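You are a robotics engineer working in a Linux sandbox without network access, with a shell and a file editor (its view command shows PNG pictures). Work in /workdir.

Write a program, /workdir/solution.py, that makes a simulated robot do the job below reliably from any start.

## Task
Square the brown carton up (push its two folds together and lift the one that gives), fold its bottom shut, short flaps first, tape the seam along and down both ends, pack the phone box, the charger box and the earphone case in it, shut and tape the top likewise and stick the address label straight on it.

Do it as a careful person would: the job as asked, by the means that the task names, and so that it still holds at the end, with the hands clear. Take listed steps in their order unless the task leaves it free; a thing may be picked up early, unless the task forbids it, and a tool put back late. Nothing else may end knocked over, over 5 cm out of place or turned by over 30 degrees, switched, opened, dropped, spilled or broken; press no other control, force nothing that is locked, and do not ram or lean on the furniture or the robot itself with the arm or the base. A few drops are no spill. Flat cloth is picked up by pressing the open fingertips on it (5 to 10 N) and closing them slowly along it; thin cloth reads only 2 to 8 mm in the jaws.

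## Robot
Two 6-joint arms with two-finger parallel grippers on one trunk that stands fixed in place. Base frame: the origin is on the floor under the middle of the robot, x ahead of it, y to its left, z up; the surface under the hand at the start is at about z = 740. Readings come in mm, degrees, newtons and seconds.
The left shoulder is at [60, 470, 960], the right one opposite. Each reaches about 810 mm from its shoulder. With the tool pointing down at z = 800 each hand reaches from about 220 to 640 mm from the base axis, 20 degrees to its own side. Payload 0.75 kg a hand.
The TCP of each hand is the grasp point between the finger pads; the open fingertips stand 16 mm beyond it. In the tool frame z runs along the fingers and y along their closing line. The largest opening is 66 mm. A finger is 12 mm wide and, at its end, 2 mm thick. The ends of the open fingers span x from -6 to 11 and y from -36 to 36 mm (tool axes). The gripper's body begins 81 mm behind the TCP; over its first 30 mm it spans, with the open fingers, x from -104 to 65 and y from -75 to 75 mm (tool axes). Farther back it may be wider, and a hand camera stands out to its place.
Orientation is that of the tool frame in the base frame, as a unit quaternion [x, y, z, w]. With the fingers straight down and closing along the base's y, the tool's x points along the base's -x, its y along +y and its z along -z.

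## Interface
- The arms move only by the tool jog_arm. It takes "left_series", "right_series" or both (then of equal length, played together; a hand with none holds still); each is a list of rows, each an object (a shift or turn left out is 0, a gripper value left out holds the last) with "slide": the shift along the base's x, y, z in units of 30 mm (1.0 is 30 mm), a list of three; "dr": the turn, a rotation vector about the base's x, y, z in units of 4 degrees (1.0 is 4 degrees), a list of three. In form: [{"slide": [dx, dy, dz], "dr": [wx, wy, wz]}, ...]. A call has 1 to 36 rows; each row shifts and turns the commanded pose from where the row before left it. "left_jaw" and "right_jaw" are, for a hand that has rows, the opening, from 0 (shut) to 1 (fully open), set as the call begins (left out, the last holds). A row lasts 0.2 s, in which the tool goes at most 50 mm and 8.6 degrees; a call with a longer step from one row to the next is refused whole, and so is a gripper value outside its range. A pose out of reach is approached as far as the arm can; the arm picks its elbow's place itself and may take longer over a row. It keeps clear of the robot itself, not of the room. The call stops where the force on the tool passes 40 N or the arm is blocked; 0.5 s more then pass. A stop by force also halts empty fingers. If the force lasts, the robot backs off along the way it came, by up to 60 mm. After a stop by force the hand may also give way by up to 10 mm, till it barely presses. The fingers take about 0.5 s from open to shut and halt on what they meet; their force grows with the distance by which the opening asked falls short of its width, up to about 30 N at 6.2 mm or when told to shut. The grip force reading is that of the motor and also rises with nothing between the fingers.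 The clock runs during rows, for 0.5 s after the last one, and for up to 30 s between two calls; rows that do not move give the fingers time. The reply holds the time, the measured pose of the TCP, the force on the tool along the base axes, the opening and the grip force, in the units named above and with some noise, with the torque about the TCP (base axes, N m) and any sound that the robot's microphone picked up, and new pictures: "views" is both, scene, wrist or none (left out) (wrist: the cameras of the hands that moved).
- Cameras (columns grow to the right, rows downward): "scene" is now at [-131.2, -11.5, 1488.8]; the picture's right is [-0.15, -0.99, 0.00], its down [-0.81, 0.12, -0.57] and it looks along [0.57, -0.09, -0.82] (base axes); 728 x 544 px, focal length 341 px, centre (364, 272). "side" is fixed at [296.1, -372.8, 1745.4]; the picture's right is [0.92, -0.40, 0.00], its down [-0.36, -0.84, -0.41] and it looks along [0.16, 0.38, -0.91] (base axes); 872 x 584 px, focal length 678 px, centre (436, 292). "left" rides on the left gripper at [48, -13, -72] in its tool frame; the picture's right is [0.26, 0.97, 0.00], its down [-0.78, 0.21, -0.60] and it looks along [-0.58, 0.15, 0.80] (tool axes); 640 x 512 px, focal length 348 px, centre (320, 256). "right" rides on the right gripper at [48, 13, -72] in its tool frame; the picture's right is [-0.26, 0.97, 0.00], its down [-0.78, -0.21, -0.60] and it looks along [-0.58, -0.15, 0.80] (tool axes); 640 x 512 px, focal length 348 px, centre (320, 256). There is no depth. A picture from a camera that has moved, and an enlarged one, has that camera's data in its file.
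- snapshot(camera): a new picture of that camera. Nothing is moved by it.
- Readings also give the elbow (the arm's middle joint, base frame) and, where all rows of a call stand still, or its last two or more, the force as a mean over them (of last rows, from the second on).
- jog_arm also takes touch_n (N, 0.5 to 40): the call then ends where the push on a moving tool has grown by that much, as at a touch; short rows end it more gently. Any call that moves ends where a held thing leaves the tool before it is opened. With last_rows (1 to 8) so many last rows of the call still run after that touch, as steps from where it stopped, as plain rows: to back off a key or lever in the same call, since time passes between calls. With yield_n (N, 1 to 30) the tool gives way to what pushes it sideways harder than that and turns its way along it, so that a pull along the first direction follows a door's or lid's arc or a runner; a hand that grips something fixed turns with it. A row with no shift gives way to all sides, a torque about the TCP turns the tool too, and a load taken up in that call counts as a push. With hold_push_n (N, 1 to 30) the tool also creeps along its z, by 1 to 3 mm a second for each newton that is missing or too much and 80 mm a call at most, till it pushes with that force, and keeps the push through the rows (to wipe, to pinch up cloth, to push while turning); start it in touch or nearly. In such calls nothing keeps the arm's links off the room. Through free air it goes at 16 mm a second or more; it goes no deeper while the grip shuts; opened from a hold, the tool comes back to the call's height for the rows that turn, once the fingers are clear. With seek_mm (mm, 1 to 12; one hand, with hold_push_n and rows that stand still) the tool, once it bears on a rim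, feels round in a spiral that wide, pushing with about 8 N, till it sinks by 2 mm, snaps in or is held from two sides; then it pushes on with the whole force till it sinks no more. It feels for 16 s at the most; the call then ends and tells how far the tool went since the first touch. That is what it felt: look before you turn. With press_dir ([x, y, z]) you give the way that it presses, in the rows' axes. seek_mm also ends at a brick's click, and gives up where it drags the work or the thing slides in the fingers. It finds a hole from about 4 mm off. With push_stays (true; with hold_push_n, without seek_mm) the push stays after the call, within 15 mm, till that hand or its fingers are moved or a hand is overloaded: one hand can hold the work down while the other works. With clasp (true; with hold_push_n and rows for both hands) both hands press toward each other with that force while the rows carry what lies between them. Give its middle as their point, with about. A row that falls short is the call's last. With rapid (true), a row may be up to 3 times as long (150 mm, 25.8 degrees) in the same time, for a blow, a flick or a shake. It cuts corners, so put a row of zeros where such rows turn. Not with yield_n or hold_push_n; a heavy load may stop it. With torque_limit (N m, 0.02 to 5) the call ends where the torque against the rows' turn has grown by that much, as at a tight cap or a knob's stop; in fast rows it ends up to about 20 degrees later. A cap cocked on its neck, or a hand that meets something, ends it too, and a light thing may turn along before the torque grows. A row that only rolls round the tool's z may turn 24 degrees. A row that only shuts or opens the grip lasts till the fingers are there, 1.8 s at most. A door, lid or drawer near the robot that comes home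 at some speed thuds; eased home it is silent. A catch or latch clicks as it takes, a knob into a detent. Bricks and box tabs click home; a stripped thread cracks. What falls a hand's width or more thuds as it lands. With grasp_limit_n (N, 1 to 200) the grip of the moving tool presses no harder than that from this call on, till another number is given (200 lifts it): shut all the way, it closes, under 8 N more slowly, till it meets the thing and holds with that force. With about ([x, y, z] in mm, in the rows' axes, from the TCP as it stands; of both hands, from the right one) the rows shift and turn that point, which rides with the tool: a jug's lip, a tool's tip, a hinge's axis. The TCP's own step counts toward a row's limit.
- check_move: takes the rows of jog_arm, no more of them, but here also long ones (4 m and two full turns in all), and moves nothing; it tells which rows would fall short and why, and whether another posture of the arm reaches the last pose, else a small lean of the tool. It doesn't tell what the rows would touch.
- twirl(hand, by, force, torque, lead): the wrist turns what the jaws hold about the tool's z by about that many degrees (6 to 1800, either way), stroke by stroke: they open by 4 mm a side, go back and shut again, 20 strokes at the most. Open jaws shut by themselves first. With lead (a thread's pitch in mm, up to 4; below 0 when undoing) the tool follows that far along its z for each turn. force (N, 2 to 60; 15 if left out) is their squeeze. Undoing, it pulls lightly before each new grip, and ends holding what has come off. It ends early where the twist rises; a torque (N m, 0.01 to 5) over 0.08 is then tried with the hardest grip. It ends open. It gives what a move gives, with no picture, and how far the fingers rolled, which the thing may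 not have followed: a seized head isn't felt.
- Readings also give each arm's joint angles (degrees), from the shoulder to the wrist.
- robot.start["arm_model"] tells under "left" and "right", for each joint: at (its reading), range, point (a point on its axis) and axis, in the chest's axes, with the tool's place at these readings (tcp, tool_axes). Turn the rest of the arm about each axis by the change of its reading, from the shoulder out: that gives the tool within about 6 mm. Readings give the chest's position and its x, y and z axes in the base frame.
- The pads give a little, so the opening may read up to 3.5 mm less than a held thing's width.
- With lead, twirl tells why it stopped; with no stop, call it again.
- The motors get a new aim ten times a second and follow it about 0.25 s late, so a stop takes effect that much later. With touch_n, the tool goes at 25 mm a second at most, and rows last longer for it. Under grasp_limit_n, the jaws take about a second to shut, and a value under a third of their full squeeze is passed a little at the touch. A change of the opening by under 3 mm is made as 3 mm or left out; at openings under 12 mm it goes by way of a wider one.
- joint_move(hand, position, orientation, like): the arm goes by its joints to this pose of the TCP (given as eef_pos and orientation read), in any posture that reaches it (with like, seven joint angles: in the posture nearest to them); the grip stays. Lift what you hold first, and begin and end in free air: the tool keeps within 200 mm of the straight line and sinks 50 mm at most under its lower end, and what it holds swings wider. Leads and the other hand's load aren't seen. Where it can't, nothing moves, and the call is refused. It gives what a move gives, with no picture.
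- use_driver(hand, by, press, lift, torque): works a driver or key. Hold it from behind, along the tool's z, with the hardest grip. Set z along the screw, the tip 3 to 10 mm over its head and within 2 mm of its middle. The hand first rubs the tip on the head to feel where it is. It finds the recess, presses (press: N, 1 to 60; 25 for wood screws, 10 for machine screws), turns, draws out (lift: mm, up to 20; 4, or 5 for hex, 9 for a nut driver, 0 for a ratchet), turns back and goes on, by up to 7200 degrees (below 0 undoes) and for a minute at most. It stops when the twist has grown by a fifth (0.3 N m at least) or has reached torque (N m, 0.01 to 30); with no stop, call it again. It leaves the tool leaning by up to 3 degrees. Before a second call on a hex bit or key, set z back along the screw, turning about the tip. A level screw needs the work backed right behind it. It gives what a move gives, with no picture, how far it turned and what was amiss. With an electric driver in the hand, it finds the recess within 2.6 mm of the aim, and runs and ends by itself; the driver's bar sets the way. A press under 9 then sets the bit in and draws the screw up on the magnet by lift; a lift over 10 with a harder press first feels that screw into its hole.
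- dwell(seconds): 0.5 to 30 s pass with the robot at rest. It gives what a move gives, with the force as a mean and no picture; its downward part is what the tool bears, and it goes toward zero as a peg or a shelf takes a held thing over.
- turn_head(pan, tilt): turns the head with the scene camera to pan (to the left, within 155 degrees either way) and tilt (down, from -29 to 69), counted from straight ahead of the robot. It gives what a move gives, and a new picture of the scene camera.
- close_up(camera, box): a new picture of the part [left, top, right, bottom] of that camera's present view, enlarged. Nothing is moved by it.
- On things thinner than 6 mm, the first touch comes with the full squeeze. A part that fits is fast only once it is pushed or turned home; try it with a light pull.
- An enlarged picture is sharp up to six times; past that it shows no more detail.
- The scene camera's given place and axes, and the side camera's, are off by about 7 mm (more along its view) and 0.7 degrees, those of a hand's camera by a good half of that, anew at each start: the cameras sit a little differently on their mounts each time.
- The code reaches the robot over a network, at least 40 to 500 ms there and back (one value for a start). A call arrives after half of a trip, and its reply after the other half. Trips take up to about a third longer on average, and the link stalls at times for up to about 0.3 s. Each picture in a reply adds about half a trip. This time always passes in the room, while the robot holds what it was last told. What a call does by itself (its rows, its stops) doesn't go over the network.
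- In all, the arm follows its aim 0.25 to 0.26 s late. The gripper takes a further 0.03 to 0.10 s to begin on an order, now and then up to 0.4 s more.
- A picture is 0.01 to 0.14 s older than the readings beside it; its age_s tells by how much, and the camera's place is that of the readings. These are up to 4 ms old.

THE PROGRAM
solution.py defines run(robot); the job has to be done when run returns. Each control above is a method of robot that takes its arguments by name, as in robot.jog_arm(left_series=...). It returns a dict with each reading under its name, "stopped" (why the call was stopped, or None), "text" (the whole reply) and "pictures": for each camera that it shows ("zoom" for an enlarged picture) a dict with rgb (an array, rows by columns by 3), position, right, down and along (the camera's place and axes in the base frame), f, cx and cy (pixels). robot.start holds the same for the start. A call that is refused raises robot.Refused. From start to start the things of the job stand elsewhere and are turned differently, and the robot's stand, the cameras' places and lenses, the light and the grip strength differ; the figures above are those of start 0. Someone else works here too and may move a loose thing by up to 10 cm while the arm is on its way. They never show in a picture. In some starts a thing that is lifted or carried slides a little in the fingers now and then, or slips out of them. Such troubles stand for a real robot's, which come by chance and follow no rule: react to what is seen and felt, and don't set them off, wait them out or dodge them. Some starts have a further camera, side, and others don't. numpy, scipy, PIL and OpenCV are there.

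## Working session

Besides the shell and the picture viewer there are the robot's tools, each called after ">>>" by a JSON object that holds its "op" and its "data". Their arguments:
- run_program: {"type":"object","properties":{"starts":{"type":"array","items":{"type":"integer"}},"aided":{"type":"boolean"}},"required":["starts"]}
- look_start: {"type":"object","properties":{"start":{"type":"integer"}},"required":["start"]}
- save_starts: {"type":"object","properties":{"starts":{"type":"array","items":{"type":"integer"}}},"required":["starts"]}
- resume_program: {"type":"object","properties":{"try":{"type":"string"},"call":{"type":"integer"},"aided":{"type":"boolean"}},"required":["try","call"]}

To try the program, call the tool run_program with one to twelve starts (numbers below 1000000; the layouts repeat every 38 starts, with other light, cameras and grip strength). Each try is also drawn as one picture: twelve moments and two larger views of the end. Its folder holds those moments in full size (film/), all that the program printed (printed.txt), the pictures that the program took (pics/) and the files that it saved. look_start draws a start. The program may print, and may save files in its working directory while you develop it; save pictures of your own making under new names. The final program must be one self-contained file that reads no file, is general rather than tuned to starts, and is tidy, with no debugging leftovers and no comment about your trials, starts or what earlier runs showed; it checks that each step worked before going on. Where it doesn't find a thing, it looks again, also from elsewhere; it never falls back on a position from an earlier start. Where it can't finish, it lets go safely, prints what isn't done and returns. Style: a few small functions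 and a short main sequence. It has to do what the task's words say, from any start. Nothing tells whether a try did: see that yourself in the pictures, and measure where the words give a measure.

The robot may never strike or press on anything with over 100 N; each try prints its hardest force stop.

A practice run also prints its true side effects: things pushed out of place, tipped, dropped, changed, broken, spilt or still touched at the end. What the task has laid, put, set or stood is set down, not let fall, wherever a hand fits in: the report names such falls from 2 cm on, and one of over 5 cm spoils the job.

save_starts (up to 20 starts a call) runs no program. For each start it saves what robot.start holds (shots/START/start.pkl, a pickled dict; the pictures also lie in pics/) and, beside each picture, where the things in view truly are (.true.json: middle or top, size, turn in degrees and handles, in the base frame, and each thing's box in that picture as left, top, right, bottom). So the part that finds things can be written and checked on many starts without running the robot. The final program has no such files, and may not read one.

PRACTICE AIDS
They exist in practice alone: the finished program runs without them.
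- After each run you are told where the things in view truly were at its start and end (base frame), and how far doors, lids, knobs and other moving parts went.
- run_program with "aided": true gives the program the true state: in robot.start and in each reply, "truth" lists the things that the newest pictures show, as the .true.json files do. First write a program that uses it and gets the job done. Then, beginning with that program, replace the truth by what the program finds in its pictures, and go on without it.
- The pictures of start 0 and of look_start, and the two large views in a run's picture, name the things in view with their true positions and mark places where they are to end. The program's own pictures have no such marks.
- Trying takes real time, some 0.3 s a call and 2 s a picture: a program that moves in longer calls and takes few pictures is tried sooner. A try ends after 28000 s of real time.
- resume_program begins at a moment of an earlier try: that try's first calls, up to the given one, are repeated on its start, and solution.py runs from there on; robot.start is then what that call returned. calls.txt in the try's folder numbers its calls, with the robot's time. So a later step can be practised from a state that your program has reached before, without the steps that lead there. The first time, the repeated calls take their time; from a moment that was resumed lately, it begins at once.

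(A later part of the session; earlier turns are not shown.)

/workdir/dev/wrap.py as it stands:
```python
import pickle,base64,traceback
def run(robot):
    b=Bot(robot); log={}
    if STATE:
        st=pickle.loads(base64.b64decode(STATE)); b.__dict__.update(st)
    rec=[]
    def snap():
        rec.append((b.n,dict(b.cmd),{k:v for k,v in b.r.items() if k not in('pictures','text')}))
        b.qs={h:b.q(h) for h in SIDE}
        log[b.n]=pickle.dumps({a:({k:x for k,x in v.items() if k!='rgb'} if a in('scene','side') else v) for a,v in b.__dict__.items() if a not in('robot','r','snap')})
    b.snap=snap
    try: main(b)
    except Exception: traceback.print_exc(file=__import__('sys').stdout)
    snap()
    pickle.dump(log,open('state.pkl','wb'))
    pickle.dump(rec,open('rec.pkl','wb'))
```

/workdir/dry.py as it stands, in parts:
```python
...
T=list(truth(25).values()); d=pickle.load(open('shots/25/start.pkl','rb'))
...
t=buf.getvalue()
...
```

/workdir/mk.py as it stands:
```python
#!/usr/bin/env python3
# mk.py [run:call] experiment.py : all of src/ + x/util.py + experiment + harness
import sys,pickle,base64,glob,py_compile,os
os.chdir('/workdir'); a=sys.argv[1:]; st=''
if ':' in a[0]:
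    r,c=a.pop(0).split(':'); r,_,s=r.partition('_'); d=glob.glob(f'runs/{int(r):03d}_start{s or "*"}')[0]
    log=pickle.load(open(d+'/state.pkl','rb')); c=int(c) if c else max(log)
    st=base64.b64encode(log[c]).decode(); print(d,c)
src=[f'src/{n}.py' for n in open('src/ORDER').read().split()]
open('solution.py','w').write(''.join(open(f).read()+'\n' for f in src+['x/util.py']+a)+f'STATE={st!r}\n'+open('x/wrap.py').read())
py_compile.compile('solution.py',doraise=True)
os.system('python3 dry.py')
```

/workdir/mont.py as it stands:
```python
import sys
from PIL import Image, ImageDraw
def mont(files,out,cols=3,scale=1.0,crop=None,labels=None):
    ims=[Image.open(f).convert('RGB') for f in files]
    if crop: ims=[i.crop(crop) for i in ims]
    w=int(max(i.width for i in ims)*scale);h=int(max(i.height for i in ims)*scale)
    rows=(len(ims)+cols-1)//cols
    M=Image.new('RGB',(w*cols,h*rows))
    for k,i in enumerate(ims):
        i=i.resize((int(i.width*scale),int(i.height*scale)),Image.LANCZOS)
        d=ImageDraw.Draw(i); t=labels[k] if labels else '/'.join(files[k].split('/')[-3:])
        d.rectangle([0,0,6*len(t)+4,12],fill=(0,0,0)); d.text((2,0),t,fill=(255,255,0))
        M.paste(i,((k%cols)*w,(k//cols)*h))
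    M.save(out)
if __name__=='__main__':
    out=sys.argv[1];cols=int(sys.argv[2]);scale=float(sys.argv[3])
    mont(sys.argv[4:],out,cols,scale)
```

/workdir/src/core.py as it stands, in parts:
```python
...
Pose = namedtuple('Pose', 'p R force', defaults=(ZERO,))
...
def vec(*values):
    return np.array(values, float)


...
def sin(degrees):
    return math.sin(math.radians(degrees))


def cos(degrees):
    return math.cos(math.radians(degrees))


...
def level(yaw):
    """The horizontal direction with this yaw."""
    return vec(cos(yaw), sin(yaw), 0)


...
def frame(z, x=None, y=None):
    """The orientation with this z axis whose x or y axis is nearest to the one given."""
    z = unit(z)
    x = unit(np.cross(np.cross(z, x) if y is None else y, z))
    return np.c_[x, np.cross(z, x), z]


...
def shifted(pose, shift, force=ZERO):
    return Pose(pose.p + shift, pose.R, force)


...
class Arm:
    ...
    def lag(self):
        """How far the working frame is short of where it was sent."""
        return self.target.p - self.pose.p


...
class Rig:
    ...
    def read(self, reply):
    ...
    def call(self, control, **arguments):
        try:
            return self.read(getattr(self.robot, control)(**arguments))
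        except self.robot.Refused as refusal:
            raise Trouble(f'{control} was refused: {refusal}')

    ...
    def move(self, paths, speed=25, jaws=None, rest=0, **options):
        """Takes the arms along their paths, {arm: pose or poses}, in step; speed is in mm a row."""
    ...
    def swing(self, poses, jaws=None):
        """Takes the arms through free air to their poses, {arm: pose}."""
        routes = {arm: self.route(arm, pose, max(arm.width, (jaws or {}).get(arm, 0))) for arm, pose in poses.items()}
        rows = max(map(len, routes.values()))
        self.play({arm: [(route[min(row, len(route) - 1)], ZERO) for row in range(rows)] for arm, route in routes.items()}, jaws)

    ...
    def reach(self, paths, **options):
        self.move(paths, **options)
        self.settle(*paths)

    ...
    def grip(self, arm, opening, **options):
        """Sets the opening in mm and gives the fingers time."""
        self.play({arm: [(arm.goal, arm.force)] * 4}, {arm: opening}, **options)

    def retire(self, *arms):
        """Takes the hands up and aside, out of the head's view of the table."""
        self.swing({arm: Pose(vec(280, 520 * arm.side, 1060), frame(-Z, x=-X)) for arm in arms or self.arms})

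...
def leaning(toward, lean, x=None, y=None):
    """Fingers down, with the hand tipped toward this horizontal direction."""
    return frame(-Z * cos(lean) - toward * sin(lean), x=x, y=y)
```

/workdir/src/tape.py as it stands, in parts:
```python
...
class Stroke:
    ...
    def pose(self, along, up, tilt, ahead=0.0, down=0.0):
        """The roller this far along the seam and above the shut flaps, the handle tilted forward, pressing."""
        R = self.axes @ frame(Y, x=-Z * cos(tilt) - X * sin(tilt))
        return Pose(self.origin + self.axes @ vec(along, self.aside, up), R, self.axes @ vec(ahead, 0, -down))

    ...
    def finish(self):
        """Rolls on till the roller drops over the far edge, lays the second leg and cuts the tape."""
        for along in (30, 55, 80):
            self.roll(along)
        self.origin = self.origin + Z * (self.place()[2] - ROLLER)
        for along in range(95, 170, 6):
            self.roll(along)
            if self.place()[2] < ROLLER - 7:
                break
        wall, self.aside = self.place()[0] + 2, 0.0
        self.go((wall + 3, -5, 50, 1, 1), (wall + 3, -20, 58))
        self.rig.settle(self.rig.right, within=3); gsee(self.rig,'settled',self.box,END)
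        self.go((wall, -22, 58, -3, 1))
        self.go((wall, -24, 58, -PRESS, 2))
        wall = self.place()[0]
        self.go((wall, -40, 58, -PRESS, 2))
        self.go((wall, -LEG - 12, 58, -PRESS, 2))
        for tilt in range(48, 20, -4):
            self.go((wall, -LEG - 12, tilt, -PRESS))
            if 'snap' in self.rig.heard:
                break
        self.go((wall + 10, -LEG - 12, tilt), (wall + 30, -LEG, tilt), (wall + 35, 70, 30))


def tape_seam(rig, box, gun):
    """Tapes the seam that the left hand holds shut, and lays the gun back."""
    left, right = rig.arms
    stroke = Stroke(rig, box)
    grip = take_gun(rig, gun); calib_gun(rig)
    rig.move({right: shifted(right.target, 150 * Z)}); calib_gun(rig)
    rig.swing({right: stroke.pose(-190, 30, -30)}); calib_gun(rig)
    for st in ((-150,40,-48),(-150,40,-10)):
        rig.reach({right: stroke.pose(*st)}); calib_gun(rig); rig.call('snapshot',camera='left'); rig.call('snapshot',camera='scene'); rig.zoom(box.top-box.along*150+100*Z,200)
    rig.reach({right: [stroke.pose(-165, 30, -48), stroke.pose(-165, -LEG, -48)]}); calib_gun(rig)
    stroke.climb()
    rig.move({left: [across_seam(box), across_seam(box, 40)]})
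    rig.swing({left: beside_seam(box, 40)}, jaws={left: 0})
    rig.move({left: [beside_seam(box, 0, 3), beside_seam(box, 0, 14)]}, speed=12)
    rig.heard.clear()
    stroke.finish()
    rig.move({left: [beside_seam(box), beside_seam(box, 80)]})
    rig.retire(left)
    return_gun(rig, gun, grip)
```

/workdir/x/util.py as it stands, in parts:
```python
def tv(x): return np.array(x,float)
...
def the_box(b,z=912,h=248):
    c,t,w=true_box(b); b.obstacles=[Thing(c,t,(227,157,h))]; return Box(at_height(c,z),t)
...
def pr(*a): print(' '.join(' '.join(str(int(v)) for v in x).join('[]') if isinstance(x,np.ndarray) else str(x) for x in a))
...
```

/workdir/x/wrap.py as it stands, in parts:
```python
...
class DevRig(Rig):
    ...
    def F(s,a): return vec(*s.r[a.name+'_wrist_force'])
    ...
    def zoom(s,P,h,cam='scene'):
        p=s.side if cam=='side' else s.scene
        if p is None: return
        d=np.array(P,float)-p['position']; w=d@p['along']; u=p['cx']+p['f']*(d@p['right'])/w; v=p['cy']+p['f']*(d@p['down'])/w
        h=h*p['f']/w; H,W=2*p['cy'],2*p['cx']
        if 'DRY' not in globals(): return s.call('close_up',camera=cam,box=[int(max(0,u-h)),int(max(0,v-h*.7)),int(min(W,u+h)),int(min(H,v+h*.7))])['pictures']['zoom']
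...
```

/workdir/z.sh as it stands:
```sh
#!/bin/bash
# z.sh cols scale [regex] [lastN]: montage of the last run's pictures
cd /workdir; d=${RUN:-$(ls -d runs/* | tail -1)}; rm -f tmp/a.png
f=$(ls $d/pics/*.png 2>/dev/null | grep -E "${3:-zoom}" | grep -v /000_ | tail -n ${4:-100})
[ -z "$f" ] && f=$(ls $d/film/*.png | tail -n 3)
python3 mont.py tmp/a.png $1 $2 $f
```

View /workdir/tmp/a.png

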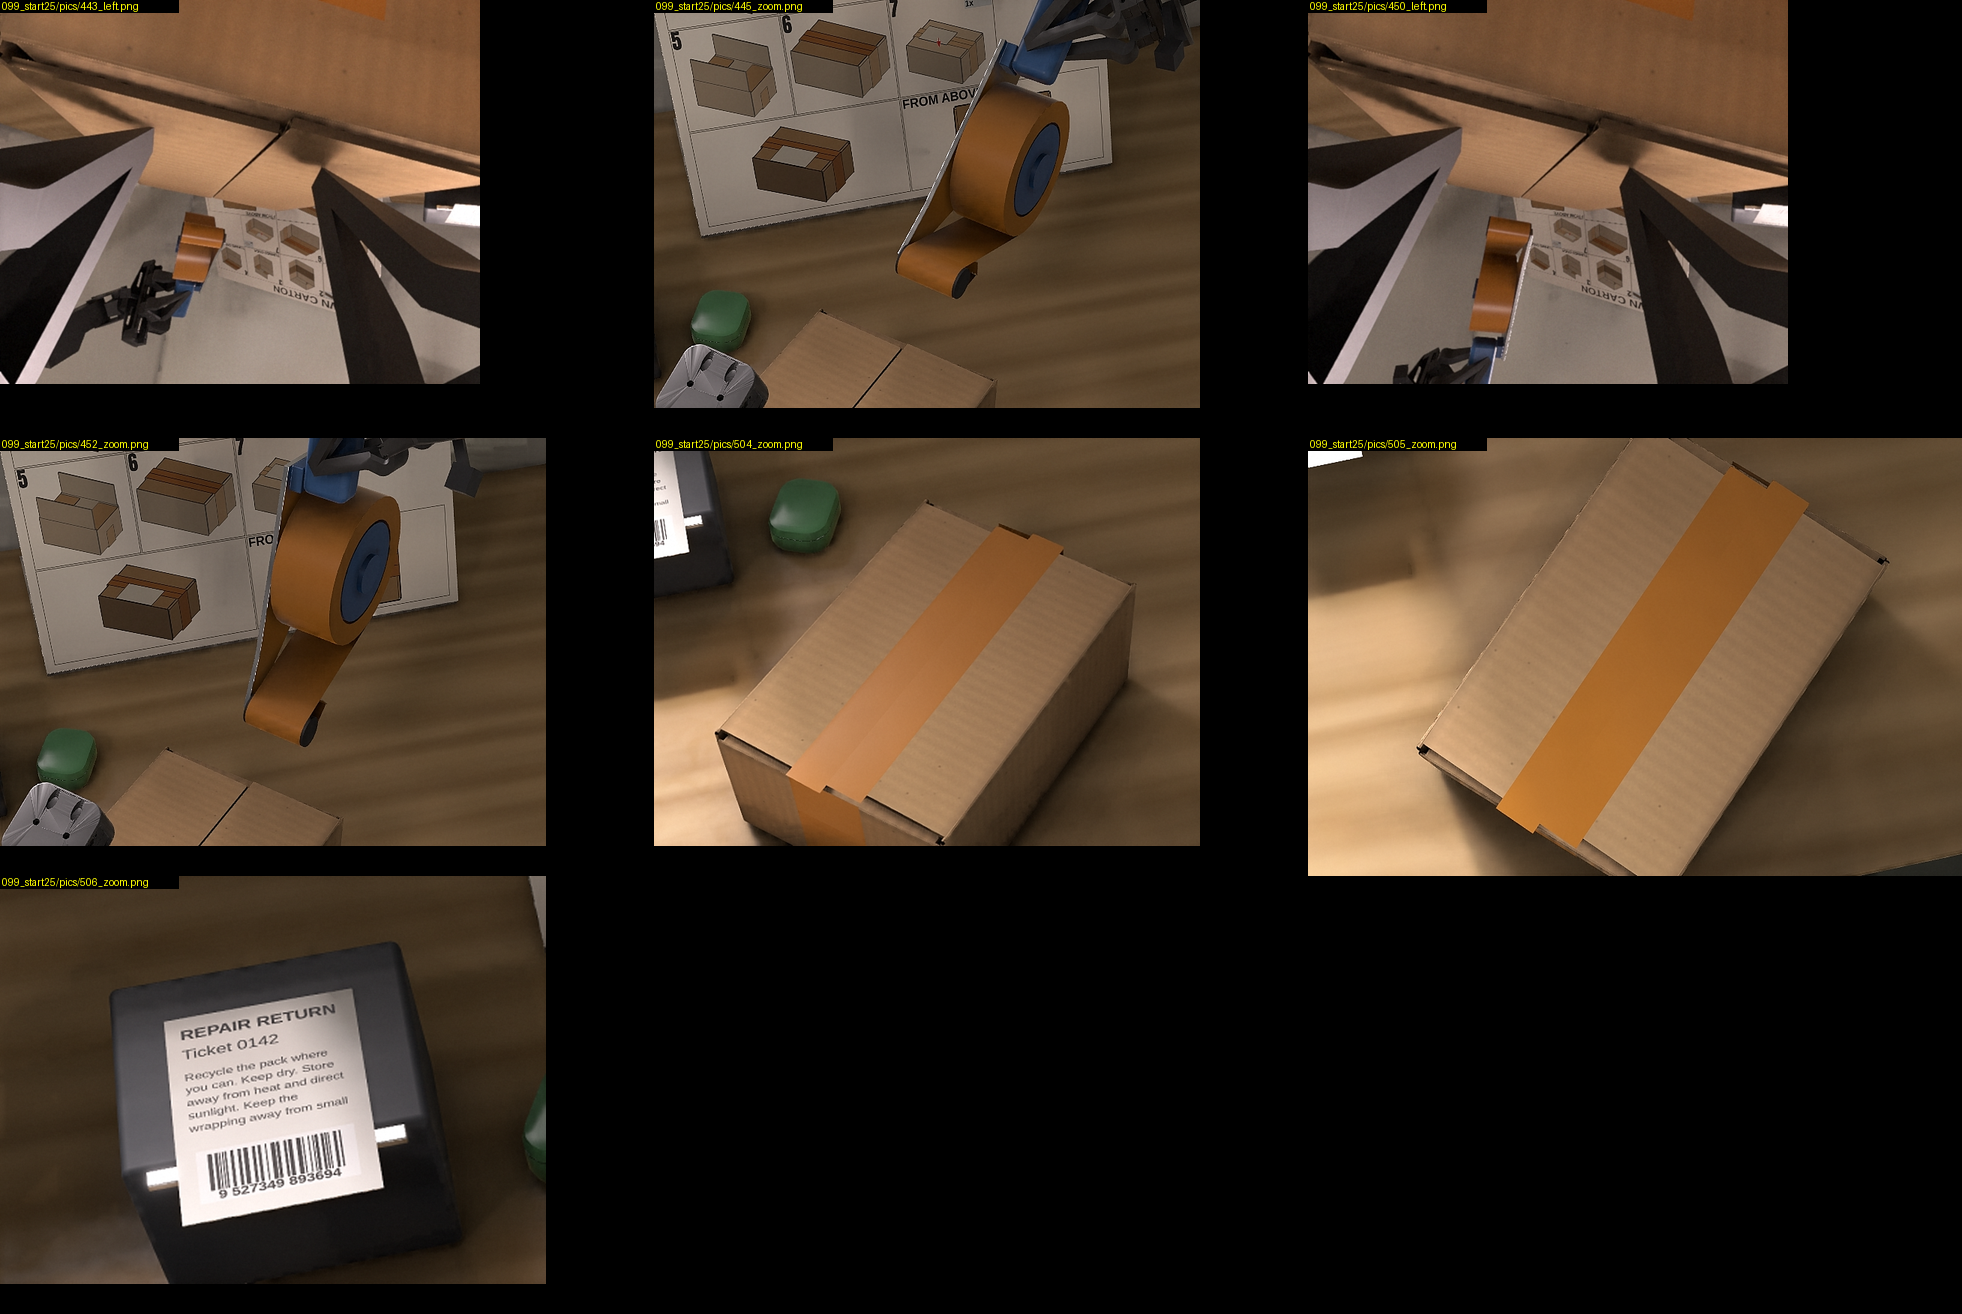

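```bash
cd /workdir; tail -2 runs/099_start25/calls.txt | cut -c1-80; python3 -c "
from PIL import Image
im=Image.open('runs/099_start25/film.png'); print(im.size); im.crop((50,600,590,1000)).resize((1080,800)).save('tmp/a.png')"
cat > x/l0.py <<'E'
END='top'
def main(b):
    L,R=b.arms; box=the_box(b,838,102); t=box.along
    b.swing({R:Pose(box.top-t*215+Z*-10,leaning(-t,25,x=-t)),L:Pose(box.top+t*215+Z*-10,leaning(t,25,x=t))},jaws={L:66,R:66})
    b.call('snapshot',camera='left'); b.call('snapshot',camera='right')
    b.retire()
    l=tv(b.T['address label']['centre']); print(b.T['address label'])
    b.swing({L:Pose(l+vec(-110,0,0),frame(X*cos(20)-Z*sin(20),x=Y))})
    b.call('snapshot',camera='left'); print(b.T['address label'])
E
./mk.py 99: x/l0.py
```

```text
438 1004.7 s close_up
439 1005.3 s close_up
(1280, 1000)
dry right: [ -13.  -25.   57.    0.   86. -122.] .. [ 16.  50. 112.  22.  94. -13.] left: [ -13.  -25.   96. -100.   26.  -13.] .. [ 73.  46. 117.   0.  94.  49.]
runs/099_start25 439
```

View /workdir/tmp/a.png

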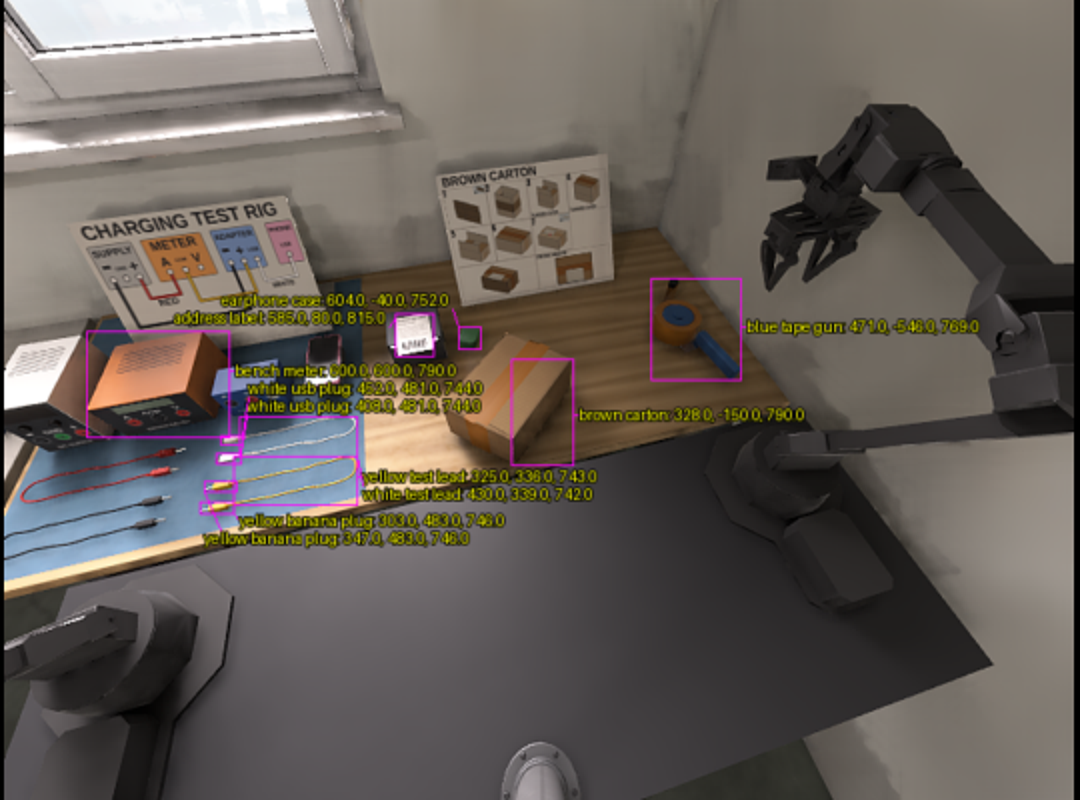

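>>> {"op": "resume_program", "data": {"try": "099_start25", "call": 439, "aided": true}}

```text
start 25: the program ran to its end; ended at 1024 s after 6 calls; force stops 0; side effects: post carton back top is still touched; picture: runs/100_start25/film.png
truly, at the start (base frame, mm): brown carton middle [430.0, -145.0, 742.0], turned -90.0 degrees; phone box middle [320.0, 80.0, 757.0], turned -88.0 degrees; brown carton inside top [388.0, -145.0, 818.0], turned -90.0 degrees; charger box middle [396.0, 152.0, 757.0], turned 4.0 degrees; earphone case middle [604.0, -40.0, 752.0], turned -114.0 degrees; address label middle [585.0, 80.0, 815.0], turned -90.0 degrees; brown carton back wall middle [430.0, -295.0, 751.0], turned to 178.0 degrees (shut 90.0, open 0.0); brown carton back top flap middle [516.0, -295.0, 751.0], turned to 0.0 degrees (shut 90.0, open 0.0); brown carton back bottom flap middle [344.0, -295.0, 751.0], turned to 0.0 degrees (shut 90.0, open 0.0); brown carton front top flap middle [516.0, -145.0, 742.0], turned to 0.0 degrees (shut 90.0, open 0.0); brown carton left wall middle [430.0, -110.0, 748.0], turned to 2.0 degrees (shut 90.0, open 0.0); brown carton left top flap middle [512.0, -110.0, 748.0], turned to 0.0 degrees (shut 90.0, open 0.0); brown carton front bottom flap middle [344.0, -145.0, 742.0], turned to 0.0 degrees (shut 90.0, open 0.0); brown carton left bottom flap middle [348.0, -110.0, 748.0], turned to 0.0 degrees (shut 90.0, open 0.0); blue tape gun middle [464.0, -543.0, 769.0], turned 5.0 degrees; yellow test lead middle [325.0, 336.0, 743.0]
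truly, at the end (base frame, mm): brown carton middle [327.0, -155.0, 790.0], turned 135.0 degrees; earphone case middle [604.0, -40.0, 752.0], turned -114.0 degrees; address label middle [585.0, 80.0, 815.0], turned -90.0 degrees; brown carton back wall middle [431.0, -41.0, 790.0], turned to 92.5 degrees (shut 90.0, open 0.0); brown carton back top flap middle [404.0, -68.0, 838.0], turned to 90.3 degrees (shut 90.0, open 0.0); label feeder middle [611.0, 80.0, 777.0], turned -90.0 degrees; brown carton right top flap middle [328.0, -45.0, 831.0], turned to 94.0 degrees (shut 90.0, open 0.0); brown carton right wall middle [299.0, -20.0, 790.0], turned to 87.5 degrees (shut 90.0, open 0.0); brown carton left top flap middle [430.0, -151.0, 834.0], turned to 90.0 degrees (shut 90.0, open 0.0); brown carton front top flap middle [354.0, -128.0, 838.0], turned to 90.3 degrees (shut 90.0, open 0.0); brown carton left wall middle [459.0, -177.0, 790.0], turned to 87.5 degrees (shut 90.0, open 0.0); white test lead middle [430.0, 339.0, 742.0]; yellow test lead middle [325.0, 336.0, 743.0]; blue tape gun middle [471.0, -546.0, 769.0], turned 9.0 degrees; white usb plug middle [452.0, 481.0, 744.0], turned 0.0 degrees; white usb plug middle [408.0, 481.0, 744.0], turned 0.0 degrees
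truly, parts that move: brown carton back wall turns from 90 (shut) to 0 (open) degrees: 178 at the start, 92.5 to 178 on the way, 92.5 at the end; brown carton back top flap turns from 90 (shut) to 0 (open) degrees: 0 at the start, 0 to 90.3 on the way, 90.3 at the end; brown carton back bottom flap turns from 90 (shut) to 0 (open) degrees: 0 at the start, 0 to 90 on the way, 90 at the end; brown carton front top flap turns from 90 (shut) to 0 (open) degrees: 0 at the start, 0 to 90.3 on the way, 90.3 at the end; brown carton left wall turns from 90 (shut) to 0 (open) degrees: 2 at the start, 2 to 87.5 on the way, 87.5 at the end; brown carton left top flap turns from 90 (shut) to 0 (open) degrees: 0 at the start, 0 to 90.1 on the way, 90 at the end; brown carton front bottom flap turns from 90 (shut) to 0 (open) degrees: 0 at the start, 0 to 90 on the way, 90 at the end; brown carton left bottom flap turns from 90 (shut) to 0 (open) degrees: 0 at the start, 0 to 89.7 on the way, 89.7 at the end
{'name': 'address label', 'centre': [585.0, 80.0, 815.0], 'size': [76.0, 114.0, 0.0], 'yaw': -90.0, 'tilt': 0, 'foot_top_z': [814.0, 816.0]}
{'name': 'address label', 'centre': [585.0, 80.0, 815.0], 'size': [76.0, 114.0, 0.0], 'yaw': -90.0, 'tilt': 0, 'foot_top_z': [814.0, 816.0]}
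```

```bash
cd /workdir && ./z.sh 3 0.9 'left|right' 3
```

```text
(no output)
```

View /workdir/tmp/a.png

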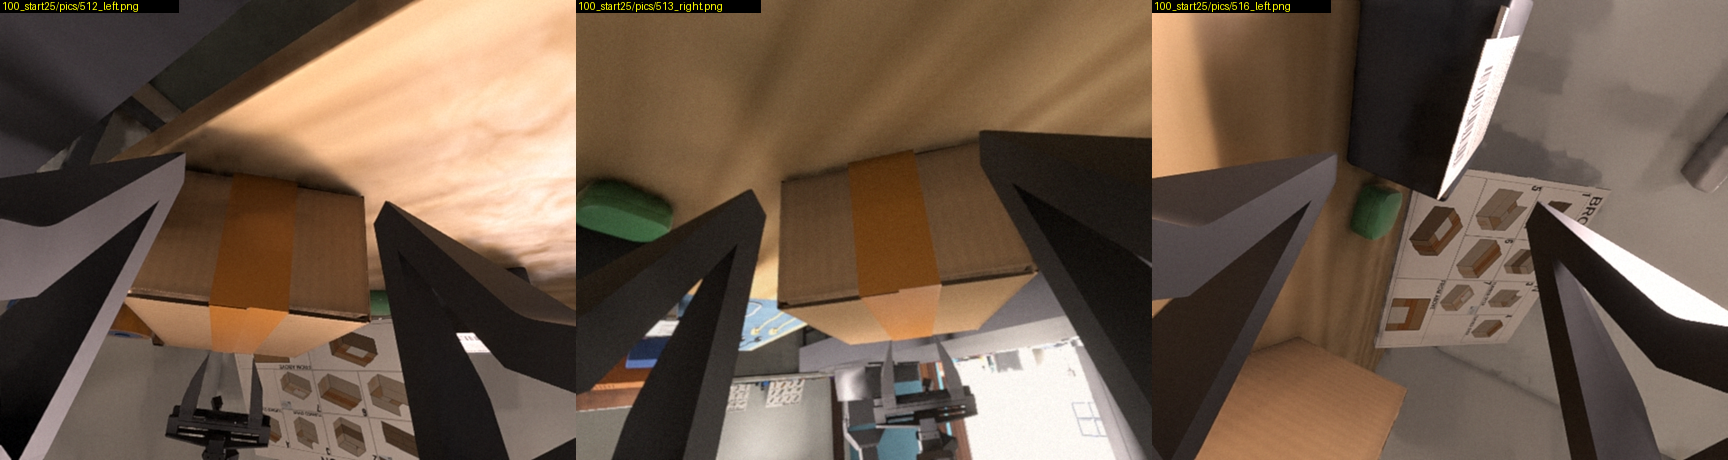

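```bash
cd /workdir
python3 - <<'E'
s=open('src/tape.py').read()
s=s.replace("    rig.heard.clear()\n    stroke.finish()","    stroke.finish()").replace("        for tilt in range(48, 20, -4):","        self.rig.heard.clear()\n        for tilt in range(48, 20, -4):")
open('src/tape.py','w').write(s)
open('x/util.py','a').write('''def lsee(b,tag,zoom=True):
    b.call('snapshot',camera='scene'); t=b.T['address label']; L=b.left
    pr(b.n,tag,tv(t['centre']),t['yaw'],t['tilt'],t['foot_top_z'],'tip',L.pose.p,'lag',L.lag(),b.F(L),round(L.width,1),*b.dev.pop('news',[]))
    if zoom: b.zoom(L.pose.p,110); b.zoom(L.pose.p,110,'side')
''')
open('x/l1.py','w').write('''END='top'
def main(b):
    L,R=b.arms; box=the_box(b,838,102); t=box.along
    l=tv(b.T['address label']['centre']); a=level(b.T['address label']['yaw']+90); p=45
    M=frame(a*cos(p)-Z*sin(p),x=np.cross(Z,a)); pinch=Pose(l-a*(57-18)-Z*8,M)
    b.swing({L:shifted(pinch,-a*70+Z*40)},jaws={L:44})
    b.reach({L:shifted(pinch,-a*40)}); b.call('snapshot',camera='left')
    b.reach({L:pinch},speed=10); lsee(b,'at'); b.call('snapshot',camera='left')
    b.grip(L,0); lsee(b,'shut'); b.call('snapshot',camera='left')
    b.move({L:shifted(pinch,-a*20+Z*12)},speed=6); lsee(b,'pull',0)
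    b.move({L:shifted(pinch,-a*50+Z*35)},speed=6); lsee(b,'pull',0); b.call('snapshot',camera='left')
    b.move({L:shifted(pinch,-a*100+Z*130)},speed=10); lsee(b,'off'); b.call('snapshot',camera='left')
''')
E
./mk.py 99:439 x/l1.py
```

```text
dry left: [ -9. -22.  76. -61.  40. -12.] .. [ 59.  47. 110.  -3.  91.   7.]
runs/099_start25 439
```

```bash
cd /workdir; ls; cat src/ORDER; wc -l src/* x/util.py x/wrap.py; cat x/l1.py; cat mk.py
```

```text
__pycache__
camerr.py
dev
dry.py
hd.sh
lay.py
mk.py
mk.sh
mont.py
ortho.py
pics
runs
shots
solution.py
src
start0
tab.py
tmp
x
z.sh
core square goods flaps tape flip
    1 src/ORDER
  367 src/core.py
  154 src/flaps.py
   29 src/flip.py
  145 src/goods.py
  131 src/square.py
  130 src/tape.py
   78 x/util.py
   55 x/wrap.py
 1090 total
END='top'
def main(b):
    L,R=b.arms; box=the_box(b,838,102); t=box.along
    l=tv(b.T['address label']['centre']); a=level(b.T['address label']['yaw']+90); p=45
    M=frame(a*cos(p)-Z*sin(p),x=np.cross(Z,a)); pinch=Pose(l-a*(57-18)-Z*8,M)
    b.swing({L:shifted(pinch,-a*70+Z*40)},jaws={L:44})
    b.reach({L:shifted(pinch,-a*40)}); b.call('snapshot',camera='left')
    b.reach({L:pinch},speed=10); lsee(b,'at'); b.call('snapshot',camera='left')
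    b.grip(L,0); lsee(b,'shut'); b.call('snapshot',camera='left')
    b.move({L:shifted(pinch,-a*20+Z*12)},speed=6); lsee(b,'pull',0)
    b.move({L:shifted(pinch,-a*50+Z*35)},speed=6); lsee(b,'pull',0); b.call('snapshot',camera='left')
    b.move({L:shifted(pinch,-a*100+Z*130)},speed=10); lsee(b,'off'); b.call('snapshot',camera='left')
#!/usr/bin/env python3
# mk.py [run:call] experiment.py : all of src/ + x/util.py + experiment + harness
import sys,pickle,base64,glob,py_compile,os
os.chdir('/workdir'); a=sys.argv[1:]; st=''
if ':' in a[0]:
    r,c=a.pop(0).split(':'); r,_,s=r.partition('_'); d=glob.glob(f'runs/{int(r):03d}_start{s or "*"}')[0]
    log=pickle.load(open(d+'/state.pkl','rb')); c=int(c) if c else max(log)
    st=base64.b64encode(log[c]).decode(); print(d,c)
src=[f'src/{n}.py' for n in open('src/ORDER').read().split()]
open('solution.py','w').write(''.join(open(f).read()+'\n' for f in src+['x/util.py']+a)+f'STATE={st!r}\n'+open('x/wrap.py').read())
py_compile.compile('solution.py',doraise=True)
os.system('python3 dry.py')
```

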